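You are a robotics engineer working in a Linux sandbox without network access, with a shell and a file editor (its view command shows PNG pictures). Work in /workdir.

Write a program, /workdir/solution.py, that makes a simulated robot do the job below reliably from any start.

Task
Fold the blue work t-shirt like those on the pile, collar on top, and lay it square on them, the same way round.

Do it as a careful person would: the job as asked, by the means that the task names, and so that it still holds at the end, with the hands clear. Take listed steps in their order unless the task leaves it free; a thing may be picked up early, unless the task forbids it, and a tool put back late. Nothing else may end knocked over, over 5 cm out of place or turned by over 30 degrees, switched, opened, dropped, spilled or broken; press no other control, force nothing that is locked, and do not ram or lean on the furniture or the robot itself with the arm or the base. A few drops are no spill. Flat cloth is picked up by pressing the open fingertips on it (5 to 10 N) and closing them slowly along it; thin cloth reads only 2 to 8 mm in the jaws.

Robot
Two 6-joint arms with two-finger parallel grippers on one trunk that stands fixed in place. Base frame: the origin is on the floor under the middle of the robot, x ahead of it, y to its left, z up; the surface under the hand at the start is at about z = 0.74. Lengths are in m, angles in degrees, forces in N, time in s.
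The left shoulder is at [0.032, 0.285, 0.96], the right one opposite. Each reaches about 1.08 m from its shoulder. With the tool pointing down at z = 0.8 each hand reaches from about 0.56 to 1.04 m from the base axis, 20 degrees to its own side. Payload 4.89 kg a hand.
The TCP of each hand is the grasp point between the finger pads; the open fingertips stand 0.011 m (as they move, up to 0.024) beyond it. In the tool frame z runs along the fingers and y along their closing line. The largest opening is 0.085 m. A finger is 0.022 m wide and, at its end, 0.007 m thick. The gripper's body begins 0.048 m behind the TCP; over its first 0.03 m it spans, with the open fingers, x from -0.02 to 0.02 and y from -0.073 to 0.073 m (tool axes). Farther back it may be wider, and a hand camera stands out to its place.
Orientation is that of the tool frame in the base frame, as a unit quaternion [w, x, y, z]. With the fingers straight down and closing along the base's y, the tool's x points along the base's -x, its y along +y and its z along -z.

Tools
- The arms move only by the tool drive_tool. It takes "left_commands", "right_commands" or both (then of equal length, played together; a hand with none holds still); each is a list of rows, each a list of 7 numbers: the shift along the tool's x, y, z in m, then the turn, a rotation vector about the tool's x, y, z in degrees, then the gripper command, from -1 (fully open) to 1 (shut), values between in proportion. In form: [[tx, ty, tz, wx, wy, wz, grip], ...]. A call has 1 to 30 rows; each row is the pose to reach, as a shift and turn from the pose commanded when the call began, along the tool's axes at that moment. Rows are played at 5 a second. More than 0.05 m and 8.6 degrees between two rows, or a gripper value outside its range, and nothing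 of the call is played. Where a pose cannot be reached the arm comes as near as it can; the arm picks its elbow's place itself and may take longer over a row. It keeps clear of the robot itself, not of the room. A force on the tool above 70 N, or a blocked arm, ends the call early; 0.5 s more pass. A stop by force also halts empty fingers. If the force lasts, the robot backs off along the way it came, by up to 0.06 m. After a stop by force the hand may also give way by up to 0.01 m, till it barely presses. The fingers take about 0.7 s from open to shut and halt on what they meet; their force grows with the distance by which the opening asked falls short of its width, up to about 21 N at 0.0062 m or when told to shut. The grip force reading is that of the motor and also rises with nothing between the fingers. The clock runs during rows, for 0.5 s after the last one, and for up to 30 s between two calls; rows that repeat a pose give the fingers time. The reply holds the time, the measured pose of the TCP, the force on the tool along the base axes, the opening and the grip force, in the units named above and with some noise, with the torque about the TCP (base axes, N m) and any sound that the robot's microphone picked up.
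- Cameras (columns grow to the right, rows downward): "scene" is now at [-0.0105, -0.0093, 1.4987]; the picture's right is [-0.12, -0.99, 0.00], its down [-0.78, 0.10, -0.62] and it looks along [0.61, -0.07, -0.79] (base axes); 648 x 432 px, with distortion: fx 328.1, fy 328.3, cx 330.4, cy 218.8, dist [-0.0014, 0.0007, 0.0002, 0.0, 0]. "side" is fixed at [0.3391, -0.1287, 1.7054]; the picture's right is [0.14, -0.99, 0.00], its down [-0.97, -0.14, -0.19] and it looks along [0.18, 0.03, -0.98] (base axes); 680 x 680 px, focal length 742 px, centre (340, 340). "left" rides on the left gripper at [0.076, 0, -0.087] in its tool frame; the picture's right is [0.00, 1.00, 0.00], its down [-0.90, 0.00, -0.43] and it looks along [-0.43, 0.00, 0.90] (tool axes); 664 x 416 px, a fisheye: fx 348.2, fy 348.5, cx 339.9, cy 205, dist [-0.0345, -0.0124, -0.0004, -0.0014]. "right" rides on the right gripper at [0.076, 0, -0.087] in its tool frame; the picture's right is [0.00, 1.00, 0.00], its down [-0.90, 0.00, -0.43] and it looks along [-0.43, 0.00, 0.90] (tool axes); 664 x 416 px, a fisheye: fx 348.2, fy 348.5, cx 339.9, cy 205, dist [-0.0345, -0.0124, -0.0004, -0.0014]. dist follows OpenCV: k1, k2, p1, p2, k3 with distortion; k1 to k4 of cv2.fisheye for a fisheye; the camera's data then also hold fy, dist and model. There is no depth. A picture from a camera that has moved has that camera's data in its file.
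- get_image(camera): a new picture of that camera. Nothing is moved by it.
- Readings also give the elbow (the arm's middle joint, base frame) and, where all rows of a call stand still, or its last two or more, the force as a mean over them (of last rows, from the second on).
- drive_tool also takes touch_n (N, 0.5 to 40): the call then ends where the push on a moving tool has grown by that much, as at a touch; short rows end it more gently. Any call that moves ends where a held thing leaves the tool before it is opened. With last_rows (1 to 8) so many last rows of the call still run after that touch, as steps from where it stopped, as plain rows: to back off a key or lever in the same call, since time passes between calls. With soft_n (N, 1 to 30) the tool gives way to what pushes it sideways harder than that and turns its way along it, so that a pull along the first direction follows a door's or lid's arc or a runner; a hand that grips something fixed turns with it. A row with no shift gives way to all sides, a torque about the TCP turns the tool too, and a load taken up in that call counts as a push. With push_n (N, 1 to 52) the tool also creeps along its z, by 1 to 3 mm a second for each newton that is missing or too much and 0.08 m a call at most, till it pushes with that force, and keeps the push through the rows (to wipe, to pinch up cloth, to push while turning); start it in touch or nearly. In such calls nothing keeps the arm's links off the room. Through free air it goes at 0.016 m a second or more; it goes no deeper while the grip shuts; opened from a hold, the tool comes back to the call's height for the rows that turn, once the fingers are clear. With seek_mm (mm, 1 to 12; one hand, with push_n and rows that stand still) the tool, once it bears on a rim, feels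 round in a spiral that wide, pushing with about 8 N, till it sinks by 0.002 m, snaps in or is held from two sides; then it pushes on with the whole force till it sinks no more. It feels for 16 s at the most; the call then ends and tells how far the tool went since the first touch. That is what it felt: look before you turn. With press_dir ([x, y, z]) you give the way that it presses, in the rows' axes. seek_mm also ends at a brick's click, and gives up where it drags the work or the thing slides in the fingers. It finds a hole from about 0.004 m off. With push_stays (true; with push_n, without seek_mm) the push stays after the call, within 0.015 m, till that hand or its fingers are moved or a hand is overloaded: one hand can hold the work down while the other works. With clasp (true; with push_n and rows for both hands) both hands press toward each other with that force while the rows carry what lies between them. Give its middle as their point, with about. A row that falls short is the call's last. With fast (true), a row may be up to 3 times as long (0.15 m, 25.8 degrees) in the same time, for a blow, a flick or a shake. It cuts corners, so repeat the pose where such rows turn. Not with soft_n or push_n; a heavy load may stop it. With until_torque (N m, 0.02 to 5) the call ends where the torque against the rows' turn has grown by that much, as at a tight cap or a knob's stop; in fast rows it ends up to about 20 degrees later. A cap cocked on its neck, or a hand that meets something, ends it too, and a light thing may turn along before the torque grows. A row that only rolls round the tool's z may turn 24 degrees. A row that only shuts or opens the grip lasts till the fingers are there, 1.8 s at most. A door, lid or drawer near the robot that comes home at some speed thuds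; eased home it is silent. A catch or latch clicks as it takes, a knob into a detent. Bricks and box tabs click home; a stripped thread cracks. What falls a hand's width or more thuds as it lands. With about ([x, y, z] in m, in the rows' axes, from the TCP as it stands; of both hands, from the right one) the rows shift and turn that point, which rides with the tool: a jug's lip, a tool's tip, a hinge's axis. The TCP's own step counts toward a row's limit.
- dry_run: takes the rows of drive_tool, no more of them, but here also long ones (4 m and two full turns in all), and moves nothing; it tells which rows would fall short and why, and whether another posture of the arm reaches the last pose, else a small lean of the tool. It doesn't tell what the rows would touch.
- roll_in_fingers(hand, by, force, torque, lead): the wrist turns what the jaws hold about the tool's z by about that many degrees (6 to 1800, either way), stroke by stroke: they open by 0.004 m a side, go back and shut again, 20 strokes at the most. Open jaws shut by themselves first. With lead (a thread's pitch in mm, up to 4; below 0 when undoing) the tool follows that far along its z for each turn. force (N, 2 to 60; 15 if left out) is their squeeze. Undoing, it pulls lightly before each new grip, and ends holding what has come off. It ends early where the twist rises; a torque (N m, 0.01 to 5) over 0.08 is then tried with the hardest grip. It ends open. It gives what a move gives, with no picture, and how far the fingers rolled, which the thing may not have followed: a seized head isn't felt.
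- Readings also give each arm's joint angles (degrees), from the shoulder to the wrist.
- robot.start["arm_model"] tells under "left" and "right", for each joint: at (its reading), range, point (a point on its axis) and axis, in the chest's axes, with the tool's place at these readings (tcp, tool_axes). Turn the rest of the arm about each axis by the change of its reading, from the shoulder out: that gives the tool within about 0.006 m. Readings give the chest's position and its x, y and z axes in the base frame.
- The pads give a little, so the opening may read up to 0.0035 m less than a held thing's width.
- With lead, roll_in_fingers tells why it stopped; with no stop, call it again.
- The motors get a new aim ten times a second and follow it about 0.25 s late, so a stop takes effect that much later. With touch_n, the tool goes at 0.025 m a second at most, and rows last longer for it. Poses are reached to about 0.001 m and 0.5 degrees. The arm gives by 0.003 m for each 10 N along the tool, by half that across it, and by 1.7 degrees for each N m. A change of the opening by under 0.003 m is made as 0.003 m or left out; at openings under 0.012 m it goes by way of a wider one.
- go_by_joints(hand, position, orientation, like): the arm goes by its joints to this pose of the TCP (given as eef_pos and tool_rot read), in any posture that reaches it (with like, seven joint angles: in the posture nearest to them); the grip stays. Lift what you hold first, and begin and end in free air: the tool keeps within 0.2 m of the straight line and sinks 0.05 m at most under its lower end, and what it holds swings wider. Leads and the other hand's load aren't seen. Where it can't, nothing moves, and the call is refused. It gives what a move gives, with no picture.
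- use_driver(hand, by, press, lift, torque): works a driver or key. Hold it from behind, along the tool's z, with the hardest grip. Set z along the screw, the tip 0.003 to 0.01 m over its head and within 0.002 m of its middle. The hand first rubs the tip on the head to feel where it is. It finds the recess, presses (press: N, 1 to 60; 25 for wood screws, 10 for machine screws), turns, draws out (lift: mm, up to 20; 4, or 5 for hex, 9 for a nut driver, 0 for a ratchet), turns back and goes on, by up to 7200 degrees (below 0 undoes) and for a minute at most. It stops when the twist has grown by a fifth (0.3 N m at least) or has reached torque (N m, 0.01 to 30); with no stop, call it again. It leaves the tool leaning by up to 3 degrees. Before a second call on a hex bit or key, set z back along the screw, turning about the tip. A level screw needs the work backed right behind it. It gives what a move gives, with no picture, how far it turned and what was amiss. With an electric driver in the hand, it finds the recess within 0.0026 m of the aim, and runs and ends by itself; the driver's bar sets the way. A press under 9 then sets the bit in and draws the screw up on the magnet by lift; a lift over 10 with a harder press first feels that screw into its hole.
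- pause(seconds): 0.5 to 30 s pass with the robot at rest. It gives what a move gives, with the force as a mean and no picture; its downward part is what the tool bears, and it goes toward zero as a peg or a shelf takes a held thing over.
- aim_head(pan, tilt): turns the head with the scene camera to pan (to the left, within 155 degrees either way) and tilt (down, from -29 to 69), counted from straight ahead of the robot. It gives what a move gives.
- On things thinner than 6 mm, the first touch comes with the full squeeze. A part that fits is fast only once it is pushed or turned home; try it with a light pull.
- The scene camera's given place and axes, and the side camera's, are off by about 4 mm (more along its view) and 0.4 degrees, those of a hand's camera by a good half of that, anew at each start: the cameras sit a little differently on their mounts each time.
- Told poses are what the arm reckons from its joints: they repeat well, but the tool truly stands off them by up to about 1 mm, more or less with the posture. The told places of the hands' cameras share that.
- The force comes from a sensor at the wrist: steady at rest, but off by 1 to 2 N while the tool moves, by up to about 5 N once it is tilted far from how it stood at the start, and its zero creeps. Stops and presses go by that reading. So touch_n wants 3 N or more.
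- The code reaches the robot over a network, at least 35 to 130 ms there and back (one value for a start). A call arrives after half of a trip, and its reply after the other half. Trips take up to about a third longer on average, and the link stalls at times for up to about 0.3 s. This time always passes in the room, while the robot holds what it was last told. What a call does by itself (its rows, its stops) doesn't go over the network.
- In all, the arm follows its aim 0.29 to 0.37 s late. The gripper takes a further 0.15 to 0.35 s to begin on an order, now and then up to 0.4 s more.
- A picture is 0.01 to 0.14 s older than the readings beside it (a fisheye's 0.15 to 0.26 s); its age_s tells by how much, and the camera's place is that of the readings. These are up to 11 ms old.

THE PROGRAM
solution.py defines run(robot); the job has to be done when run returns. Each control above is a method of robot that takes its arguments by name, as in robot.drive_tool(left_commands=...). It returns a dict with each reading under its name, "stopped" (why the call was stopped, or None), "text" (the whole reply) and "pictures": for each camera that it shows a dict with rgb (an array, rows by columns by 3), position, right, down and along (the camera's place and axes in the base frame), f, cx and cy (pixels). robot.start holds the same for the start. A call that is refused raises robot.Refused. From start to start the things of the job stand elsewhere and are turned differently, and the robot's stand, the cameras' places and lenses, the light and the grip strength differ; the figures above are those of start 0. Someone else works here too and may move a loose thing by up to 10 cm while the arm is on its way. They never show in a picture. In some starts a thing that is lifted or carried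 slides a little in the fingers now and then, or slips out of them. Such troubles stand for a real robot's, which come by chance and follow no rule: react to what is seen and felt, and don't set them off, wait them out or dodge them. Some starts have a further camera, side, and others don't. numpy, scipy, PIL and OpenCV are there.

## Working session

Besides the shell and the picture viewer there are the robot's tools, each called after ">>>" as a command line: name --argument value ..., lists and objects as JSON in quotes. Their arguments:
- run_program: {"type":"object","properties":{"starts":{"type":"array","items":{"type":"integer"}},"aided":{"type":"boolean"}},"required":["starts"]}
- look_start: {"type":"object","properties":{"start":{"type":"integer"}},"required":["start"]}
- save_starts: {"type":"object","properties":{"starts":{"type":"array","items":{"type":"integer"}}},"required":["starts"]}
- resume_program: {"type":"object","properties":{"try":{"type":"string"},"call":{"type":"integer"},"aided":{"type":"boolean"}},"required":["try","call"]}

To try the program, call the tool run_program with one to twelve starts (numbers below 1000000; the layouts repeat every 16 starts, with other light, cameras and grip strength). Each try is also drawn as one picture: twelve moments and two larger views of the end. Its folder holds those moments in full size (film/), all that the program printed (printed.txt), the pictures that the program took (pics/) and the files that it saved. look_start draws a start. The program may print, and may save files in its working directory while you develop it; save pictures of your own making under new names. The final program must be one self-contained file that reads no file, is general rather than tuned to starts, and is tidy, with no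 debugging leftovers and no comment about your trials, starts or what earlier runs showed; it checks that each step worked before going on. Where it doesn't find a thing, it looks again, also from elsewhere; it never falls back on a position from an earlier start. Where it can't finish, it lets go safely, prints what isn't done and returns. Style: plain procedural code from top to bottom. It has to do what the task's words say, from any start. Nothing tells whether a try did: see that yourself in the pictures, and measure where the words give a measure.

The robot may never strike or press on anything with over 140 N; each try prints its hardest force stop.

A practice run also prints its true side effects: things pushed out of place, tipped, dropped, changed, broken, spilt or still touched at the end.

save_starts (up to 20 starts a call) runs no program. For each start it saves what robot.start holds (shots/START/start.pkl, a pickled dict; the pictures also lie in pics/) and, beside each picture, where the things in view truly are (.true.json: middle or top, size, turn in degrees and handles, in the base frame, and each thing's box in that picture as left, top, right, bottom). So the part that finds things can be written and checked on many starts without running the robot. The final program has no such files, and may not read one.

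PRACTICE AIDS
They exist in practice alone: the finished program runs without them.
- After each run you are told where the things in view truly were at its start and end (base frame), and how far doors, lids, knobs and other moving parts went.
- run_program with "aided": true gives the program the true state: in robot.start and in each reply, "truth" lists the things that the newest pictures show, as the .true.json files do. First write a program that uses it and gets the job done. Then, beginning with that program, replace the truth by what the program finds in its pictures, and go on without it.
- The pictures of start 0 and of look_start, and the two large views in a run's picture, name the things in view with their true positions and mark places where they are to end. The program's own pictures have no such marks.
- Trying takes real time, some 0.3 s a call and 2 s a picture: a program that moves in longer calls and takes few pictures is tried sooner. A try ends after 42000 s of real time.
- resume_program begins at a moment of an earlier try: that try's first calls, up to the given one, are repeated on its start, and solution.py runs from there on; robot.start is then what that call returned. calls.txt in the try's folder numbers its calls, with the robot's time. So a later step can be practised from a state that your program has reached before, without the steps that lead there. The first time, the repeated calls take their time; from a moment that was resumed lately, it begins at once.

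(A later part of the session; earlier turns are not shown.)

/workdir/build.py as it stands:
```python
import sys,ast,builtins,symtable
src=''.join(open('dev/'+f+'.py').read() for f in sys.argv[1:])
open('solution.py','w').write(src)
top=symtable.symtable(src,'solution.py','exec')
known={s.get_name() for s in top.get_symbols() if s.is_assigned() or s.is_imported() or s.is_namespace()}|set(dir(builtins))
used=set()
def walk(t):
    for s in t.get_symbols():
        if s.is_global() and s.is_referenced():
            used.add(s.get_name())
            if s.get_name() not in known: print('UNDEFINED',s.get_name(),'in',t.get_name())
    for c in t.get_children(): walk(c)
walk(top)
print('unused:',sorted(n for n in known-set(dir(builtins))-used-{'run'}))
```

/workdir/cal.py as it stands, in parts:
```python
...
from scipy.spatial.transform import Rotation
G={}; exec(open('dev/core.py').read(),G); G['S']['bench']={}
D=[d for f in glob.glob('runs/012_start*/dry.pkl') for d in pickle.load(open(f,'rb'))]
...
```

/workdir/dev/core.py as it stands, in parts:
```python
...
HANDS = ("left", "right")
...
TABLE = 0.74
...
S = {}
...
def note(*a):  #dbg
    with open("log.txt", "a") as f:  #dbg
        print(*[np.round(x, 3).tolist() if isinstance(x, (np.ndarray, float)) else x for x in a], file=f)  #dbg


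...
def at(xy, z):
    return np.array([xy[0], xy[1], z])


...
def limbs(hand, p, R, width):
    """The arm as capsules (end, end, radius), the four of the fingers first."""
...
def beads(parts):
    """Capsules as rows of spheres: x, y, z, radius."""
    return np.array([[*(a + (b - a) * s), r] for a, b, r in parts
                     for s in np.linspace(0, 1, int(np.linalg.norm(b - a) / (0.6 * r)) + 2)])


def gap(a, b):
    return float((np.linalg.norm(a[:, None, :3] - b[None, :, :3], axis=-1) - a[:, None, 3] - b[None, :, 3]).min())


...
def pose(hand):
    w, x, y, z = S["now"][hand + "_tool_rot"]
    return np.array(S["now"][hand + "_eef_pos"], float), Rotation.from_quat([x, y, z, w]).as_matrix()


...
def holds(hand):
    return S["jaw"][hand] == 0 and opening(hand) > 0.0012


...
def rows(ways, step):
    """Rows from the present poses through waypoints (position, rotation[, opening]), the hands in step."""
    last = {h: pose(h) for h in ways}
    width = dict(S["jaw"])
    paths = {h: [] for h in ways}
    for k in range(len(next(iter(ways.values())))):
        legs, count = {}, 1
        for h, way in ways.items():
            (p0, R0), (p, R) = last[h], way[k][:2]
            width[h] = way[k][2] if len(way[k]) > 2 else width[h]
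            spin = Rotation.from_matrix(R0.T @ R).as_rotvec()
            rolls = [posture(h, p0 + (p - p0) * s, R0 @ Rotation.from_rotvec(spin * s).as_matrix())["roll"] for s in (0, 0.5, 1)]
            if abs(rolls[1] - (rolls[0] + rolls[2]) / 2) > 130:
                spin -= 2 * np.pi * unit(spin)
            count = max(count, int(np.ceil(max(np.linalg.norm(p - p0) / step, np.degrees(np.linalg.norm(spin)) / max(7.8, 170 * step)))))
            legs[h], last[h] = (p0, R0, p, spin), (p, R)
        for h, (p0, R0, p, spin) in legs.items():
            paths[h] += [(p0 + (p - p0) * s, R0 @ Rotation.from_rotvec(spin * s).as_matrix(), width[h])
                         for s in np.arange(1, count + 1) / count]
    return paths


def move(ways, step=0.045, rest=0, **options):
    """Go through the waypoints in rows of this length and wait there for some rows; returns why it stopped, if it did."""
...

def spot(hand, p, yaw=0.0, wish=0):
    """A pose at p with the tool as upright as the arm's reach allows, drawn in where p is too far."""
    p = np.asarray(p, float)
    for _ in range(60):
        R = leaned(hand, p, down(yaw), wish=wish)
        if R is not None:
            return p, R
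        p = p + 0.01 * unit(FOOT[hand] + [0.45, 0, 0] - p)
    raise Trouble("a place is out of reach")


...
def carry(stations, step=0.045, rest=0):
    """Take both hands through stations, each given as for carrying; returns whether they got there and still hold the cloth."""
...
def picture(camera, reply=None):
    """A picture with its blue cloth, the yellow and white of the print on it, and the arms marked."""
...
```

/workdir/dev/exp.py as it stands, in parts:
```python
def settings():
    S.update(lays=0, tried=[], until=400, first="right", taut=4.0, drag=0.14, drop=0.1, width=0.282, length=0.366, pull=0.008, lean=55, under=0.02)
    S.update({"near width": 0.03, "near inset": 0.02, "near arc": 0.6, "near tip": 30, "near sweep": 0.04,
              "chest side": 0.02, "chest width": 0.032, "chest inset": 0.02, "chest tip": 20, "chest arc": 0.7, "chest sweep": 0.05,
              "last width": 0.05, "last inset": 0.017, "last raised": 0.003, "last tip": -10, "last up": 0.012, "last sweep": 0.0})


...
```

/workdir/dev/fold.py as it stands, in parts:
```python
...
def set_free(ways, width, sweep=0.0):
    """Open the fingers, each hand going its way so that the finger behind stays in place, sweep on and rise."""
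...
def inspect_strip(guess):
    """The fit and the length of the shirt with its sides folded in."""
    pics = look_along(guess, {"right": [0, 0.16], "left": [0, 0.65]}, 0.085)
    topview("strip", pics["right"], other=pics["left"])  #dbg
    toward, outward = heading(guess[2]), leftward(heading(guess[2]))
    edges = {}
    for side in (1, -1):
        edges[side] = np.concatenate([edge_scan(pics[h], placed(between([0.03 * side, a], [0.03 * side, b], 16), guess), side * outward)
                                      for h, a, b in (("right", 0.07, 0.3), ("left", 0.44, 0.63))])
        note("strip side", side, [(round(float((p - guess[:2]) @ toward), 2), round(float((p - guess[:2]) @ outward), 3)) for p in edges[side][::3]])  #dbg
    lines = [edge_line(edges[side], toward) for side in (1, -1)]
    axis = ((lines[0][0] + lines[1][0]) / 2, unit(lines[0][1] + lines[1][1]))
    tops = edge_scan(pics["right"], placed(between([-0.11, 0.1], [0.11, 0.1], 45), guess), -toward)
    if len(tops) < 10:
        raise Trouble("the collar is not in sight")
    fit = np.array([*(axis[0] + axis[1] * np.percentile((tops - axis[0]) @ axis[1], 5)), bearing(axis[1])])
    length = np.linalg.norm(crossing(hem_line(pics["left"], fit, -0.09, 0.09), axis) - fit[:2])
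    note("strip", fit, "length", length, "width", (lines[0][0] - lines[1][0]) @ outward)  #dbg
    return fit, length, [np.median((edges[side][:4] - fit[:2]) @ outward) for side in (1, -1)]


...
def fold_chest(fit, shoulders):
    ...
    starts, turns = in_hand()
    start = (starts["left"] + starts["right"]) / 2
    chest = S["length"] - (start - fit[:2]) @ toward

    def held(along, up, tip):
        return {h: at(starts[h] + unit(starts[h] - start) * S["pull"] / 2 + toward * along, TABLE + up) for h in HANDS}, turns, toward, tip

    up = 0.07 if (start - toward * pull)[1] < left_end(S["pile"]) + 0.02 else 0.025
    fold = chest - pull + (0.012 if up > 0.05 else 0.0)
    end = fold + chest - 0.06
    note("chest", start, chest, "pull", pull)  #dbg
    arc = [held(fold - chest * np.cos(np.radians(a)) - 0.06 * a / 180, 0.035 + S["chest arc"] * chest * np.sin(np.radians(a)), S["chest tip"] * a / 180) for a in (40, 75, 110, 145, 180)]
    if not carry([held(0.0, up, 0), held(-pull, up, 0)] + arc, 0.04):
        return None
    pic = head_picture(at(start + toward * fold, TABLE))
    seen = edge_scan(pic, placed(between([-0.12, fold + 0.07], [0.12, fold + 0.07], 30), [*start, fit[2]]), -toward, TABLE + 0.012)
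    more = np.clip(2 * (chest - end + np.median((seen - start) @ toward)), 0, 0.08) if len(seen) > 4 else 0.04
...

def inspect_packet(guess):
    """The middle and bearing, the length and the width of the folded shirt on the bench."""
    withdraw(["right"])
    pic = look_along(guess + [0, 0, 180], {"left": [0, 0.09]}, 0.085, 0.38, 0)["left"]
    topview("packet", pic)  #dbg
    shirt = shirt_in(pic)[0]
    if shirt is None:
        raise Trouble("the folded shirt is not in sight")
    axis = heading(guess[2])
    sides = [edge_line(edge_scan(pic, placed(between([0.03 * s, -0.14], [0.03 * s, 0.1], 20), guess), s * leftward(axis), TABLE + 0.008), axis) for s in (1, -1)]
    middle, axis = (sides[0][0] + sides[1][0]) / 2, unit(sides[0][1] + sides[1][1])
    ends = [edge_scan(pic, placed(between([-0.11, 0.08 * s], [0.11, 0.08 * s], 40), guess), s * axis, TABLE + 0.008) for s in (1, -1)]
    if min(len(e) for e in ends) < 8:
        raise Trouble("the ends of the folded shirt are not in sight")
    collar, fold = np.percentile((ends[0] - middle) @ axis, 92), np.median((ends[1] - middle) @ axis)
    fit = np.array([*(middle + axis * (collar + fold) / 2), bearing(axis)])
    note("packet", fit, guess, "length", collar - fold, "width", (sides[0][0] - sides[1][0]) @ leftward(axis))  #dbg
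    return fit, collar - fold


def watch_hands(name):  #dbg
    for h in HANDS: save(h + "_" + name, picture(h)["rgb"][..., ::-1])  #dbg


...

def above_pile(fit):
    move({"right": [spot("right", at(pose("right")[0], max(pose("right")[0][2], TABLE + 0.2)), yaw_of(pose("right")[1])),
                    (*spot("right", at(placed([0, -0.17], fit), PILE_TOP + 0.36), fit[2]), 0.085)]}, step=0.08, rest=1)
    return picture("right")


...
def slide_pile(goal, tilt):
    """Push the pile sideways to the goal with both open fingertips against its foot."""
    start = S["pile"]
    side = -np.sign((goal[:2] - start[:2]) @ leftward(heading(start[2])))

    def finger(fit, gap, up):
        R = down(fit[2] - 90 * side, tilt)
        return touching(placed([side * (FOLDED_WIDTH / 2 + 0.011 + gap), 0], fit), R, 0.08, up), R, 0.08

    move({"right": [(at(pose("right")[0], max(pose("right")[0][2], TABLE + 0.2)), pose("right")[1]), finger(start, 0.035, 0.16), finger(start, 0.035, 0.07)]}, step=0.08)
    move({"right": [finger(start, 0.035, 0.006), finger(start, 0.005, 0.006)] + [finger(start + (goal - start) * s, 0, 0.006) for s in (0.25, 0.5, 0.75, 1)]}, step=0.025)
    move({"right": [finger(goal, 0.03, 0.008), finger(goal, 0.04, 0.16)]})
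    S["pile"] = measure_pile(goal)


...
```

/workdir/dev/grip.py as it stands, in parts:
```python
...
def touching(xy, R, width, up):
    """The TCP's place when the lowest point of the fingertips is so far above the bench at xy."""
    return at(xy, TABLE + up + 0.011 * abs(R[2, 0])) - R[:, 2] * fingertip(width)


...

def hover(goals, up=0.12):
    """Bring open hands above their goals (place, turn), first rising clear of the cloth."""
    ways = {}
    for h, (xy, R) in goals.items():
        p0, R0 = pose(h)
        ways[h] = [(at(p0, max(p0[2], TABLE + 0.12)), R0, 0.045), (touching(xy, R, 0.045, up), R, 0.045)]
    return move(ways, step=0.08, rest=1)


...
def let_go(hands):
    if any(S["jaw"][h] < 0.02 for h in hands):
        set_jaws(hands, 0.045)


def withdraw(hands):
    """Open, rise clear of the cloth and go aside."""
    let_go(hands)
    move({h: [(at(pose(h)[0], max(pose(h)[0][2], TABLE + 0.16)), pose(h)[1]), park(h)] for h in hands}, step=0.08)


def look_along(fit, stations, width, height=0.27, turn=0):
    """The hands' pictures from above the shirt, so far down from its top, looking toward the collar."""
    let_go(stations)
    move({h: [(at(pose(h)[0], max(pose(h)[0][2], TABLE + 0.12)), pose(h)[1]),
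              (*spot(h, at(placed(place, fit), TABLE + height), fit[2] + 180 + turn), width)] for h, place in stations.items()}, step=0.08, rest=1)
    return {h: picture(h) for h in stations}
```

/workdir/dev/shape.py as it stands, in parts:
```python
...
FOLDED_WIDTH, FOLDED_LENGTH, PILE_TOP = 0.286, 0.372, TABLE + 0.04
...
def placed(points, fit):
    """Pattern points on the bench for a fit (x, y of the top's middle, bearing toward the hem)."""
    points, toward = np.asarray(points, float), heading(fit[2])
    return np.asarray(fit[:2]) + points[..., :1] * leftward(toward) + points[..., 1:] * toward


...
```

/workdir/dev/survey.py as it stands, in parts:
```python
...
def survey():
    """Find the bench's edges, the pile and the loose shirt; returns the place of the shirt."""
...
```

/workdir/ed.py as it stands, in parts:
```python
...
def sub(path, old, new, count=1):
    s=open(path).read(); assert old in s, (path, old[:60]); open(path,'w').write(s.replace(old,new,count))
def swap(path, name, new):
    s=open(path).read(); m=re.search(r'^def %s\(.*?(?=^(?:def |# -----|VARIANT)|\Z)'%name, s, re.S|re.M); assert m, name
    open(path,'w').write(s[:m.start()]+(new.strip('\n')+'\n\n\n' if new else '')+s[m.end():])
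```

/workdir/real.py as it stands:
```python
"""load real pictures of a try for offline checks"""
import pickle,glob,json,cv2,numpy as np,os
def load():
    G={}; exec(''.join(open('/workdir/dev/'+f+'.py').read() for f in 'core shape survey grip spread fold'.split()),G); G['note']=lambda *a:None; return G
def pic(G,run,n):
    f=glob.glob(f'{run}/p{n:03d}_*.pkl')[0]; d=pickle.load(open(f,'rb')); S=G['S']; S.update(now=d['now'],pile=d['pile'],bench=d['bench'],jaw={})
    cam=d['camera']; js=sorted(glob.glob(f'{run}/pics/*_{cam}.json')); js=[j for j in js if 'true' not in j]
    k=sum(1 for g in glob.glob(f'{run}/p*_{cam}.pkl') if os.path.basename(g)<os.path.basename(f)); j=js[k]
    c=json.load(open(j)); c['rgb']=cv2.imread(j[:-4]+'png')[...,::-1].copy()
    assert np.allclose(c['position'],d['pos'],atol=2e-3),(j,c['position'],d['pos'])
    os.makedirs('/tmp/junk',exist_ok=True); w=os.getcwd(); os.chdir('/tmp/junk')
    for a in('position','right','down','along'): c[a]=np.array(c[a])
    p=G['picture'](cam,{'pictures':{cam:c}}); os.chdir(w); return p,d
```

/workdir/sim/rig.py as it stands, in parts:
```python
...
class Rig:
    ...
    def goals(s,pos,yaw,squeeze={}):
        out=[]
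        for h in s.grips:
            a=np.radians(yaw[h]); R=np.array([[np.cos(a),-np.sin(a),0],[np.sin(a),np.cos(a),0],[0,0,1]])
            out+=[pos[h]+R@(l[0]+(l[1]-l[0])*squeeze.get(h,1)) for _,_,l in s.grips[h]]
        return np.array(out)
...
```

```bash
cd /workdir && ls runs/018_start9 runs/018_start9/pics | head -80; cat runs/018_start9/log.txt | cut -c1-260 | tail -80; cat mont.py crop.py
```

```text
runs/018_start9:
calls.txt
d001_flat.png
d002_pulled.png
d003_rolled.png
d004_left_near.png
d005_right_near.png
d006_strip.png
d007_chest.png
d008_head_chest.png
d009_side_chest.png
d010_left_chest.png
d011_right_chest.png
d012_packet.png
d013_head_trouble.png
d014_side_trouble.png
film
film.png
log.txt
p001_right.pkl
p002_left.pkl
p003_right.pkl
p004_left.pkl
p005_scene.pkl
p006_scene.pkl
p007_left.pkl
p008_right.pkl
p009_right.pkl
p010_left.pkl
p011_left.pkl
p012_right.pkl
p013_scene.pkl
p014_scene.pkl
p015_left.pkl
p016_right.pkl
p017_left.pkl
p018_right.pkl
p019_right.pkl
p020_scene.pkl
pics
printed.txt
solution.py

runs/018_start9/pics:
152_right.json
152_right.png
153_left.json
153_left.png
155_right.json
155_right.png
156_left.json
156_left.png
162_scene.json
162_scene.png
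164_scene.json
164_scene.png
165_left.json
165_left.png
166_right.json
166_right.png
170_right.json
170_right.png
171_left.json
171_left.png
173_left.json
173_left.png
174_right.json
174_right.png
181_scene.json
181_scene.png
182_scene.json
182_scene.png
183_side.json
183_side.png
184_left.json
184_left.png
185_right.json
185_right.png
190_left.json
190_left.png
far edge [0.95, 0.054] 89.436 0.142
side [0.799, -0.272, 88.299] guess [0.787, -0.28, 90.0] faults [0.647, 0.519, 0.43, -0.142] face False
t=217.4 n=6 real=2 | l [0.577 0.424 0.882] F[-0.2, 0.2, 0.2] w=0.0452 | r [ 0.438 -0.082  0.881] F[0.2, -0.1, 0.4] w=0.0449
   truth right [[0.581, 0.426, 0.742], [0.852, 0.398, 0.753], [0.742, -0.138, 0.748], [0.451, -0.102, 0.741]] [0.794, -0.256, 0.742] 0.77 0.763
   pic 3 right
   truth left [[0.581, 0.426, 0.742], [0.852, 0.398, 0.753], [0.742, -0.138, 0.748], [0.451, -0.102, 0.741]] [0.794, -0.256, 0.742] 0.77 0.763
   pic 4 left
target right [0.438, -0.081] [1.0, -0.03] 0.04 -> [0.439, -0.083] [0.996, 0.088]
target left [0.576, 0.425] [0.686, -0.728] 0.04 -> [0.577, 0.425] [0.701, -0.713]
t=219.3 n=5 real=10 | l [0.596 0.405 0.766] F[-2.0, -0.2, 7.9] w=0.0303 | r [ 0.459 -0.082  0.766] F[-1.2, -1.0, 8.1] w=0.0299
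t=220.9 n=5 real=25 | l [0.611 0.405 0.766] F[-3.8, 0.7, 12.1] w=0.0031 | r [ 0.473 -0.081  0.766] F[-3.8, 0.4, 12.9] w=0.0031
t=223.1 n=7 real=31 | l [0.413 0.417 0.772] F[-0.1, -0.3, 0.0] w=0.0031 | r [ 0.276 -0.081  0.772] F[0.7, 0.3, 0.2] w=0.0027
   truth scene [[0.41, 0.433, 0.741], [0.661, 0.411, 0.754], [0.557, -0.122, 0.748], [0.274, -0.1, 0.758]] [0.611, -0.238, 0.742] 0.76 0.763
   pic 5 scene
far fold [0.773, 0.069] 90.804 fit [0.601, -0.266, 88.299] flap 0.061 0.194
t=228.8 n=18 real=53 | l [0.512 0.418 0.783] F[-0.5, -0.2, 1.2] w=0.0027 | r [ 0.624 -0.078  0.783] F[-1.2, -0.7, -0.1] w=0.0027
   truth scene [[0.486, 0.437, 0.751], [0.661, 0.411, 0.754], [0.557, -0.121, 0.746], [0.616, -0.098, 0.771]] [0.611, -0.238, 0.742] 0.58 0.778
   pic 6 scene
near fold [0.468, 0.078] 89.45 short 0.005 -0.003
   truth left [[0.486, 0.437, 0.751], [0.661, 0.411, 0.754], [0.557, -0.121, 0.746], [0.616, -0.098, 0.771]] [0.611, -0.238, 0.742] 0.58 0.778
   pic 7 left
   truth right [[0.486, 0.437, 0.751], [0.661, 0.411, 0.754], [0.557, -0.121, 0.746], [0.616, -0.098, 0.771]] [0.611, -0.238, 0.742] 0.58 0.778
   pic 8 right
t=230.4 n=3 real=20 | l [0.542 0.419 0.776] F[-1.0, -0.2, 1.0] w=0.0031 | r [ 0.679 -0.075  0.776] F[-1.8, -0.8, -0.2] w=0.0027
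t=232.7 n=8 real=27 | l [0.596 0.419 0.834] F[-0.5, -0.2, 0.7] w=0.0299 | r [ 0.733 -0.074  0.833] F[-0.7, -0.8, -0.6] w=0.0299
t=234.9 n=5 real=2 | l [0.628 0.386 1.01 ] F[-0.8, 0.7, 0.6] w=0.0853 | r [ 0.635 -0.107  1.01 ] F[-0.5, 0.0, 0.4] w=0.0853
   truth right [[0.529, 0.434, 0.764], [0.661, 0.411, 0.753], [0.562, -0.119, 0.746], [0.677, -0.09, 0.762]] [0.612, -0.237, 0.742] 0.54 0.772
   pic 9 right
   truth left [[0.529, 0.434, 0.764], [0.661, 0.411, 0.753], [0.562, -0.119, 0.746], [0.677, -0.09, 0.762]] [0.612, -0.237, 0.742] 0.54 0.772
   pic 10 left
strip side 1 [(0.07, 0.161), (0.12, 0.155), (0.16, 0.155), (0.21, 0.154), (0.25, 0.153), (0.3, 0.153), (0.54, 0.156), (0.58, 0.155), (0.62, 0.152)]
strip side -1 [(0.07, -0.131), (0.12, -0.129), (0.16, -0.13), (0.21, -0.129), (0.25, -0.13), (0.5, -0.133), (0.54, -0.133), (0.58, -0.134), (0.62, -0.135)]
strip [0.623, -0.253, 90.342] length 0.684 width 0.285
chest plans [(-0.69, 0.06, 'left'), (-0.68, 0.1, 'left'), (-0.71, 0.14, 'left'), (-0.59, 0.18, 'left'), (-0.6, 0.22, 'left'), (-0.47, 0.26, 'left'), (-0.15, 0.3, 'left'), (0.0, 0.34, 'left'), (-0.19, 0.38, 'left'), (-0.41, 0.02, 'right'), (-0.28, 0.06, 'right'
t=240.3 n=11 real=4 | l [ 0.501 -0.233  0.884] F[-0.9, 0.8, 0.5] w=0.0452 | r [ 0.75  -0.23   0.884] F[-0.5, -0.1, -0.2] w=0.0452
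   truth left [[0.529, 0.434, 0.764], [0.661, 0.411, 0.753], [0.562, -0.119, 0.746], [0.677, -0.09, 0.762]] [0.612, -0.237, 0.742] 0.54 0.772
   pic 11 left
   truth right [[0.529, 0.434, 0.764], [0.661, 0.411, 0.753], [0.562, -0.119, 0.746], [0.677, -0.09, 0.762]] [0.612, -0.237, 0.742] 0.54 0.772
   pic 12 right
target left [0.499, -0.232] [-0.006, 1.0] 0 -> [0.499, -0.225] [-0.006, 1.0]
target right [0.746, -0.23] [-0.006, 1.0] 0 -> [0.746, -0.229] [-0.006, 1.0]
t=242.1 n=5 real=14 | l [ 0.5   -0.206  0.767] F[-2.9, 0.8, 10.7] w=0.0326 | r [ 0.75  -0.209  0.767] F[-1.7, -0.7, 6.7] w=0.0323
t=244.4 n=5 real=49 | l [ 0.5   -0.19   0.768] F[-0.5, -0.9, 16.8] w=0.0044 | r [ 0.75  -0.194  0.768] F[-1.1, -1.4, 10.7] w=0.0068
chest [0.623, -0.192] 0.305 pull 0.34
t=252.1 n=30 real=128 | l [0.495 0.004 0.884] F[0.2, 0.5, -0.1] w=0.0027 | r [ 0.752 -0.     0.884] F[-1.0, 0.0, 0.0] w=0.0037
t=253.4 n=3 real=19 | l [0.494 0.04  0.798] F[0.8, 0.4, 1.2] w=0.0027 | r [0.753 0.031 0.8  ] F[-1.5, -0.3, 0.8] w=0.0037
   truth scene [[0.54, 0.097, 0.762], [0.66, 0.079, 0.753], [0.661, -0.069, 0.748], [0.472, -0.109, 0.75]] [0.609, 0.018, 0.794] 0.28 0.812
   pic 13 scene
waist fold -0.023 [] more 0.04
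   truth scene [[0.54, 0.097, 0.762], [0.66, 0.079, 0.753], [0.661, -0.069, 0.748], [0.472, -0.109, 0.75]] [0.609, 0.018, 0.794] 0.28 0.812
   pic 14 scene
   truth left [[0.54, 0.097, 0.762], [0.66, 0.079, 0.753], [0.661, -0.069, 0.748], [0.472, -0.109, 0.75]] [0.609, 0.018, 0.794] 0.28 0.812
   pic 15 left
   truth right [[0.54, 0.097, 0.762], [0.66, 0.079, 0.753], [0.661, -0.069, 0.748], [0.472, -0.109, 0.75]] [0.609, 0.018, 0.794] 0.28 0.812
   pic 16 right
t=256.6 n=3 real=26 | l [0.494 0.08  0.786] F[1.1, -0.6, 0.5] w=0.0027 | r [0.749 0.076 0.787] F[-1.5, 0.0, -0.2] w=0.0037
t=259.7 n=8 real=31 | l [0.494 0.146 0.841] F[-0.6, 0.8, -0.1] w=0.0299 | r [0.744 0.138 0.84 ] F[-0.8, 0.8, 0.0] w=0.0303
t=262.5 n=10 real=2 | l [0.494 0.146 0.841] F[0.1, 0.4, 0.6] w=0.0299 | r [ 0.42  -0.399  1.048] F[0.0, 0.3, 0.2] w=0.0452
t=265.0 n=9 real=2 | l [ 0.622 -0.143  1.119] F[-0.4, 0.8, -0.2] w=0.0847 | r [ 0.42  -0.4    1.049] F[-0.4, 0.2, 0.1] w=0.0452
   truth left [[0.54, 0.115, 0.759], [0.657, 0.096, 0.746], [0.661, -0.052, 0.749], [0.471, -0.091, 0.751]] [0.614, 0.111, 0.748] 0.28 0.78
   pic 17 left
packet [0.615, -0.047, 89.435] [0.622, -0.052, 90.342] length 0.341 width 0.298
t=266.6 n=4 real=1 | l [ 0.622 -0.143  1.12 ] F[-0.2, 0.5, -0.1] w=0.0847 | r [ 0.445 -0.52   1.14 ] F[-0.3, 0.5, -0.1] w=0.0853
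   truth right [[0.54, 0.115, 0.759], [0.657, 0.096, 0.746], [0.661, -0.052, 0.749], [0.471, -0.091, 0.751]] [0.614, 0.111, 0.748] 0.28 0.78
   pic 18 right
pile seen [0.613, -0.566, -14.876] 0.265 [([0.607, -0.564, 0.769], -14.0), ([0.622, -0.558, 0.749], -17.0)]
t=269.7 n=10 real=2 | l [ 0.622 -0.143  1.12 ] F[-0.2, 0.5, 0.1] w=0.0847 | r [ 0.564 -0.751  0.824] F[-0.3, 0.1, 0.5] w=0.0802
t=272.8 n=12 real=4 | l [ 0.622 -0.143  1.12 ] F[-0.2, 0.4, -0.2] w=0.0847 | r [ 0.605 -0.62   0.758] F[-0.6, -1.7, 0.5] w=0.0802
t=274.4 n=5 real=1 | l [ 0.622 -0.143  1.119] F[-0.8, 0.7, -0.3] w=0.0847 | r [ 0.603 -0.66   0.912] F[-0.3, -0.2, -0.2] w=0.0802
t=276.9 n=9 real=2 | l [ 0.622 -0.143  1.12 ] F[-0.8, 0.2, 0.1] w=0.0847 | r [ 0.443 -0.456  1.14 ] F[0.1, -0.4, 0.2] w=0.0853
   truth right [[0.54, 0.115, 0.759], [0.657, 0.096, 0.746], [0.661, -0.052, 0.749], [0.471, -0.091, 0.751]] [0.614, 0.111, 0.748] 0.28 0.78
   pic 19 right
pile seen [0.615, -0.467, -2.773] 0.262 [([0.608, -0.467, 0.769], -2.0), ([0.625, -0.472, 0.749], -5.0)]
   >> stops so far: 1, the hardest at 99 N / stopped in row 8 (left hand): the force on the tool passed its limit at 99 N (the readings are from after the stop) (hand on the other arm); the commanded pose is now the measured one
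t=279.6 n=11 real=2 | l [0.554 0.012 0.979] F[0.3, -0.4, 0.9] w=0.0449 | r [ 0.615 -0.15   0.996] F[-0.2, -0.6, -0.4] w=0.0452
TROUBLE the shirt was not laid on the pile
   truth scene [[0.54, 0.115, 0.759], [0.657, 0.096, 0.746], [0.661, -0.052, 0.749], [0.471, -0.091, 0.751]] [0.614, 0.111, 0.748] 0.28 0.78
   pic 20 scene
   >> stops so far: 1, the hardest at 99 N
t=283.5 n=9 real=2 | l [0.422 0.62  1.05 ] F[-0.5, 0.1, 0.3] w=0.0449 | r [ 0.42  -0.399  1.05 ] F[-0.3, 0.1, 0.1] w=0.0452
import sys,glob,cv2,numpy as np,os
def mont(files,out,cols=3,w=640):
    ims=[]
    for f in files:
        im=cv2.imread(f); s=w/im.shape[1]; im=cv2.resize(im,None,fx=s,fy=s,interpolation=cv2.INTER_AREA if s<1 else cv2.INTER_CUBIC)
        cv2.putText(im,os.path.basename(f)[:-4],(5,18),0,0.6,(0,0,255),2); ims.append(im)
    rows=[]
    for a in range(0,len(ims),cols):
        r=ims[a:a+cols]; h=max(i.shape[0] for i in r)
        row=np.zeros((h,w*cols,3),'u1')
        for k,i in enumerate(r): row[:i.shape[0],k*w:k*w+i.shape[1]]=i[:,:w]
        rows.append(row)
    cv2.imwrite(out,np.vstack(rows))
if __name__=='__main__':
    cols=int(sys.argv[1]); w=int(sys.argv[2]); mont(sys.argv[3:],'v/m0.png',cols,w)
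import sys,glob,cv2,numpy as np,os,re
from real import *
# crop.py RUN K n1 n2 ... : metric top views (1 mm/px) of pictures around the cloth
G=load(); ims=[]; a=sys.argv[1:]; W=int(os.environ.get('W',660)); C=int(os.environ.get('C',3)); Z=float(os.environ.get('Z',0.746)); SZ=float(os.environ.get('SZ',0.4))
for spec in a[1:]:
    k,n=map(int,spec.split(':')[:2]); p,d=pic(G,f'runs/{a[0]}_start{k}',n)
    c=np.array(d['truth']['centre'][:2]) if len(spec.split(':'))<3 else np.array(eval(spec.split(':')[2])); steps=np.linspace(SZ,-SZ,W); sx=steps[W//6:W-W//6] if not os.environ.get('SQ') else steps
    area=c+np.stack(np.meshgrid(sx,steps,indexing='ij'),-1); u,v,ok=G['project'](p,G['level'](area,Z))
    im=cv2.remap(p['rgb'][...,::-1].copy(),u.astype('f4'),v.astype('f4'),cv2.INTER_CUBIC); im=(255*(im/255.)**0.7).astype('u1')
    for g in np.arange(-2,2,0.1):
        i=int((c[0]+sx[0]-g)/(2*SZ)*W); j=int((c[1]+SZ-g)/(2*SZ)*W)
        if 0<=i<len(im): cv2.line(im,(0,i),(8,i),(0,0,255),1); cv2.putText(im,f'{g:.1f}',(10,i+4),0,0.35,(0,0,255),1)
        if 0<=j<W: cv2.line(im,(j,len(im)-8),(j,len(im)),(0,0,255),1); cv2.putText(im,f'{g:.1f}',(j-10,len(im)-10),0,0.35,(0,0,255),1)
    cv2.putText(im,f"{spec} {d['camera']} t={d['now']['time_s']:.0f}",(40,15),0,0.5,(0,0,255),1,cv2.LINE_AA); ims.append(im)
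while len(ims)%C: ims.append(ims[0]*0)
cv2.imwrite('v/m0.png',np.vstack([np.hstack(ims[i:i+C]) for i in range(0,len(ims),C)]))
```

```bash
cd /workdir && R=runs/018_start9 && python3 mont.py 3 640 $R/d004_left_near.png $R/d005_right_near.png $R/pics/170_right.png $R/pics/171_left.png $R/d008_head_chest.png $R/d009_side_chest.png $R/d010_left_chest.png $R/d011_right_chest.png $R/pics/190_left.png
```

```text
(no output)
```

View /workdir/v/m0.png

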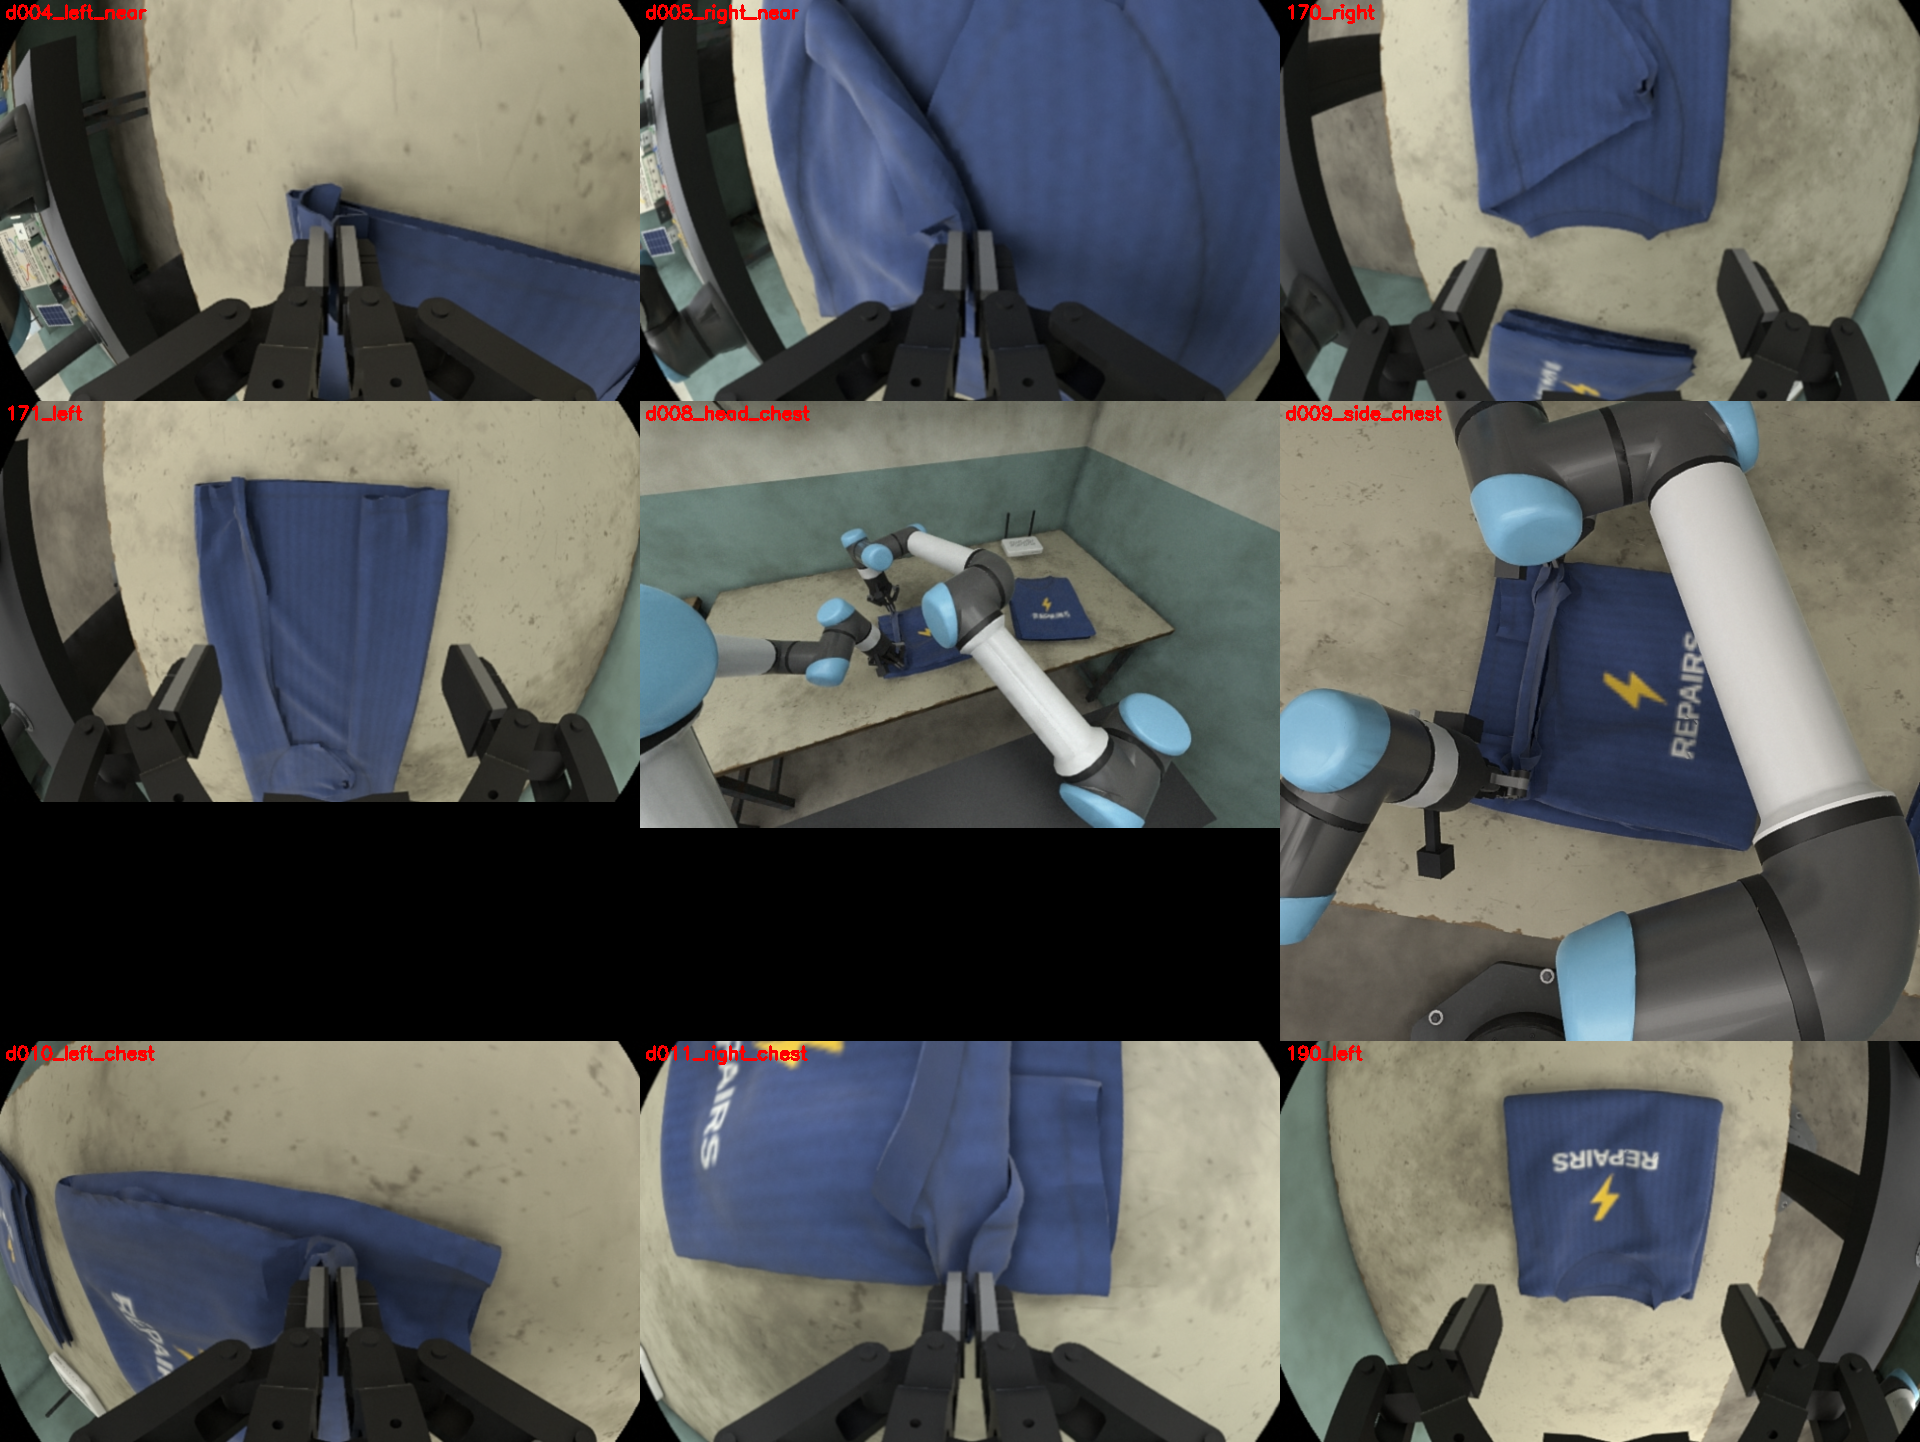

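```bash
cd /workdir && cat ed.py && cat > /tmp/e.py <<'EOF'
from ed import sub, swap
sub('dev/core.py', '''def spot(hand, p, yaw=0.0, wish=0):''', '''def room_along(ways):
    """The least room between the arms on the way through waypoints for both hands."""
    paths = rows(ways, 0.05)
    return min(gap(*(beads(limbs(h, *row)) for h, row in zip(HANDS, both))) for both in zip(*(paths[h] for h in HANDS)))


def park(hand):
    """A pose beside the work from which the arm hides little of the bench."""
    return (*spot(hand, [0.42, 0.62 if hand == "left" else -0.4, 1.05]), 0.045)


def travel(goals, clear=0.12, rest=1):
    """Raise open hands clear of the cloth and bring them to their goals (place, turn, opening) so that the arms keep apart."""
    options = {}
    for h in HANDS:
        p, R = pose(h)
        risen = (at(p, max(p[2], TABLE + clear)), R)
        if h in goals:
            options[h] = [[risen, via, goals[h]] for via in (goals[h], risen, park(h))]
        else:
            options[h] = [[(p, R)] * 3] + [[risen, park(h), park(h)]] * (not holds(h))
    best, most = None, -np.inf
    for ks in sorted(product(*(range(len(options[h])) for h in HANDS)), key=sum):
        ways = {h: options[h][k] for h, k in zip(HANDS, ks)}
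        room = room_along(ways)
        if room > most + 0.002:
            best, most = ways, room
        if most > 0.015:
            break
    if most <= 0.015 or any(ks): note("travel", ks, most)  #dbg
    return move(best, step=0.08, rest=rest)


def spot(hand, p, yaw=0.0, wish=0):''')
sub('dev/core.py', '''            count = max(count, int(np.ceil(max(np.linalg.norm(p - p0) / step, np.degrees(np.linalg.norm(spin)) / max(7.8, 170 * step)))))''',
'''            count = max(count, int(np.ceil(max(np.linalg.norm(p - p0) / step, np.degrees(np.linalg.norm(spin)) / max(7.8, 170 * step)) - 0.01)))''')
sub('dev/core.py', '''        legs, count = {}, 1
''', '''        legs, count = {}, int(k == 0)
''')
swap('dev/survey.py', 'park', '')
swap('dev/grip.py', 'hover', '''def hover(goals, up=0.12):
    """Bring open hands above their goals (place, turn)."""
    return travel({h: (touching(xy, R, 0.045, up), R, 0.045) for h, (xy, R) in goals.items()})
''')
swap('dev/grip.py', 'withdraw', '''def withdraw(hands):
    """Open, rise clear of the cloth and go aside."""
    let_go(hands)
    travel({h: park(h) for h in hands}, 0.16, 0)
''')
swap('dev/grip.py', 'look_along', '''def look_along(fit, stations, width, height=0.27, turn=0):
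    """The hands' pictures from above the shirt, so far down from its top, looking toward the collar."""
    let_go(stations)
    travel({h: (*spot(h, at(placed(place, fit), TABLE + height), fit[2] + 180 + turn), width) for h, place in stations.items()})
    return {h: picture(h) for h in stations}
''')
swap('dev/fold.py', 'above_pile', '''def above_pile(fit):
    travel({"right": (*spot("right", at(placed([0, -0.17], fit), PILE_TOP + 0.36), fit[2]), 0.085)}, 0.2)
    return picture("right")
''')
sub('dev/fold.py', '''    move({"right": [(at(pose("right")[0], max(pose("right")[0][2], TABLE + 0.2)), pose("right")[1]), finger(start, 0.035, 0.16), finger(start, 0.035, 0.07)]}, step=0.08)
    move({"right": [finger(start, 0.035, 0.006),''', '''    travel({"right": finger(start, 0.035, 0.12)}, 0.2, 0)
    move({"right": [finger(start, 0.035, 0.06), finger(start, 0.035, 0.006),''')
s=open('dev/fold.py').read()
a=s.index('    fold = chest - pull + (0.012'); b=s.index('def inspect_packet')
s=s[:a]+'''    fold = chest - pull + 0.005
    note("chest", start, chest, "pull", pull, "fold", start + toward * fold)  #dbg
    arc = [held(fold + along * chest, up * chest + 0.012, S["chest tip"] * (1 + along) / 2) for along, up in ((-0.55, 0.5), (0.0, 0.98), (0.3, 0.86), (0.6, 0.6), (0.82, 0.3))]
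    if not carry([held(0.0, up, 0), held(-pull, up, 0)] + arc + [held(fold + chest - 0.025, 0.035, S["chest tip"]), held(fold + chest - 0.015, 0.016, S["chest tip"])], 0.04):
        return None
    watch_hands("chest")  #dbg
    set_free({h: toward for h in HANDS}, 0.03, S["chest sweep"])
    return np.array([*(start + toward * (fold + S["length"] / 2)), fit[2]])


'''+s[b:]
open('dev/fold.py','w').write(s)
sub('dev/exp.py', 'length=0.366', 'length=0.374')
EOF
python3 /tmp/e.py 2>&1 | tail -5; PYTHONPATH=/workdir python3 -c "print('x')"; grep -n "def park" dev/*.py
```

```text
import re
def sub(path, old, new, count=1):
    s=open(path).read(); assert old in s, (path, old[:60]); open(path,'w').write(s.replace(old,new,count))
def swap(path, name, new):
    s=open(path).read(); m=re.search(r'^def %s\(.*?(?=^(?:def |# -----|VARIANT)|\Z)'%name, s, re.S|re.M); assert m, name
    open(path,'w').write(s[:m.start()]+(new.strip('\n')+'\n\n\n' if new else '')+s[m.end():])
x
dev/core.py:247:def park(hand):
```

```bash
cd /workdir && cat > /tmp/e.py <<'EOF'
from ed import sub, swap
sub('dev/core.py', ''' / max(7.8, 170 * step)) - 0.01)))''', ''' / max(7.8, 170 * step)))))''')
sub('dev/core.py', 'legs, count = {}, int(k == 0)', 'legs, count = {}, 1')
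swap('dev/core.py', 'travel', '''def travel(goals, clear=0.12, rest=1):
    """Raise open hands clear of the cloth and bring them to their goals (place, turn, opening) so that the arms keep apart."""
    options = {}
    for h in HANDS:
        p, R = pose(h)
        risen = (at(p, max(p[2], TABLE + clear)), R)
        if h in goals:
            options[h] = [[risen, via, goals[h]] for via in (goals[h], risen, park(h))]
        else:
            options[h] = [[(p, R)] * 3] + [[risen, park(h), park(h)]] * (not holds(h))
    best, most = None, -np.inf
    for ks in sorted(product(*(range(len(options[h])) for h in HANDS)), key=sum):
        ways = {h: options[h][k][:3 if any(ks) else 2] for h, k in zip(HANDS, ks)}
        room = room_along(ways)
        if room > most + 0.002:
            best, most = {h: ways[h] for h, k in zip(HANDS, ks) if k or h in goals}, room
        if most > 0.015:
            break
    if most <= 0.015 or any(ks): note("travel", ks, most)  #dbg
    return move(best, step=0.08, rest=rest)
''')
EOF
python3 /tmp/e.py; python3 build.py core shape survey grip spread fold exp; cd sim; export OMP_NUM_THREADS=1 OPENBLAS_NUM_THREADS=1; cat r5.py; time python3 r5.py 9 1; grep -h -E "travel|TROUBLE|packet|clear|WARN" /tmp/s9/log.txt /tmp/s1/log.txt | cut -c1-200
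```

```text
unused: ['clearance']
from bot import *
import traceback
def one(seed):
    G,b,S=prepare(seed); t0=time.time()
    def spread():
        G['withdraw'](G['HANDS']); top=max(G['left_end'](S['pile'])+0.06,min(-0.28,S['bench']['left']-0.76))
        c=b.c; a,d=c.U[:,0].copy(),c.U[:,1]; z=np.full(len(a),T+0.0013); h=0.14
        m=a>h; z[m]+=0.003; a[m]=2*h-a[m]
        x=max(G['lay_start']()+0.14,S['bench']['front']+0.03)+0.372; c.X[:,0]=x+a; c.X[:,1]=top+d; c.X[:,2]=z; c.V[:]=0; c.still=0; b.idle(1); S['shirt']=np.array([x,top+0.3])
        r=G['inspect_side'](np.array([x,top,90.]))
        return np.array([x,top,90.]),r[1],r[2],r[3]
    G['spread_out']=spread
    if len(sys.argv)>1 and '=' in sys.argv[1]: hook(G,'pile_in_reach',before=lambda *a:S.update(eval(sys.argv[1].replace('=',':'))))
    for n in ('inspect_strip','inspect_packet',): hook(G,n,after=lambda r,*a,n=n:b.snap(n,size=0.75,px=240))
    try: G['run'](b)
    except Exception: b.warn.insert(0,traceback.format_exc()[-400:])
    tr=[l[:200] for l in open('log.txt') if l.startswith(('TROUBLE','pile goal','chest [','no grasp'))]
    b.snap('end',b.pile[:2],0.75,240); b.film+=b.film[-1:]*3; return b.film[:4],f'{seed} t={b.t:.0f} real={time.time()-t0:.0f} {score(b)} home {(b.pile-b.home).round(3)} {b.warn[:2]} {tr}'
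batch(one,[int(a) for a in sys.argv[1:] if '=' not in a],-8)
the shirt was not laid on the pile
9 t=108 real=31 far +1.4 near +1.7 left +1.2 right +1.7 neck +2.0 fill 0.89 front 0.95 top 9.5 home [ 0.002 -0.004 -0.296] [] ['pile goal [0.607, -0.464, -2.0]\n', 'chest [0.626, -0.227] 0.324 pull 0.26 fold [0.623, -0.158]\n']
1 t=61 real=17 far +31.2 near -30.1 left +45.4 right -33.7 neck +55.1 fill nan front nan top -0.2 home [0. 0. 0.] [] ['pile goal [0.465, -0.241, 19.0]\n', 'chest [0.621, 0.074] 0.32 pull 0.34 fold [0.621, 0.059]\n', "no grasp {'left': (array([0.47066801, 0.35072314]), array([0.99976906, 0.02149019]), 0), 'right': (array([0.75660196, 0.35686934]), array([-0.99976906, -0.02149019]), 0)}\n", 'TROUBLE the shirt was not laid on the pile\n']
packet [0.614, 0.097, 87.005] [0.618, 0.029, 91.782] length 0.386 width 0.307
travel (1, 0) 0.028
packet [0.616, 0.236, 91.231] [0.621, 0.246, 90.189] length 0.35 width 0.293
TROUBLE the shirt was not laid on the pile/workdir/sim/bot.py:165: RuntimeWarning: invalid value encountered in scalar divide
  return f"far {100*(u.max()-.186):+.1f} near {100*(-u.min()-.186):+.1f} left {100*(v.max()-.143):+.1f} right {100*(-v.min()-.143):+.1f} neck {100*(n@[-np.sin(a),np.cos(a)]):+.1f} fill {m.sum()/np.prod(box[1]):.2f} front {(o[...,3]<0).sum()/m.sum():.2f} top {100*(c.X[:,2].max()-0.779):.1f}"

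real	0m32.730s
user	0m49.076s
sys	0m0.550s
```

>>> resume_program --try "017_start9" --call 123 --aided true

```text
start 9: the program ran to its end; ended at 321 s after 73 calls; force stops 0; side effects: none; picture: runs/019_start9/film.png
truly, at the start (base frame, m): blue work t-shirt middle [0.567, -0.054, 0.781], its own corners (two of the hem, then the upper outer ends) [[0.425, -0.042, 0.742], [0.563, -0.036, 0.741], [0.501, -0.148, 0.743], [0.482, 0.007, 0.741]], the middle of its top edge [0.706, -0.03, 0.749], 13% lying open; folded blue work t-shirt middle [0.607, -0.564, 0.769], turned -104.0 degrees; folded blue work t-shirt middle [0.622, -0.558, 0.749], turned -107.0 degrees
truly, at the end (base frame, m): blue work t-shirt middle [0.58, -0.571, 0.797], its own corners (two of the hem, then the upper outer ends) [[0.498, -0.687, 0.755], [0.676, -0.655, 0.781], [0.594, -0.562, 0.809], [0.635, -0.414, 0.748]], the middle of its top edge [0.776, -0.595, 0.781], 29% lying open; folded blue work t-shirt middle [0.608, -0.562, 0.769], turned -105.0 degrees; folded blue work t-shirt middle [0.622, -0.557, 0.749], turned -106.0 degrees
```

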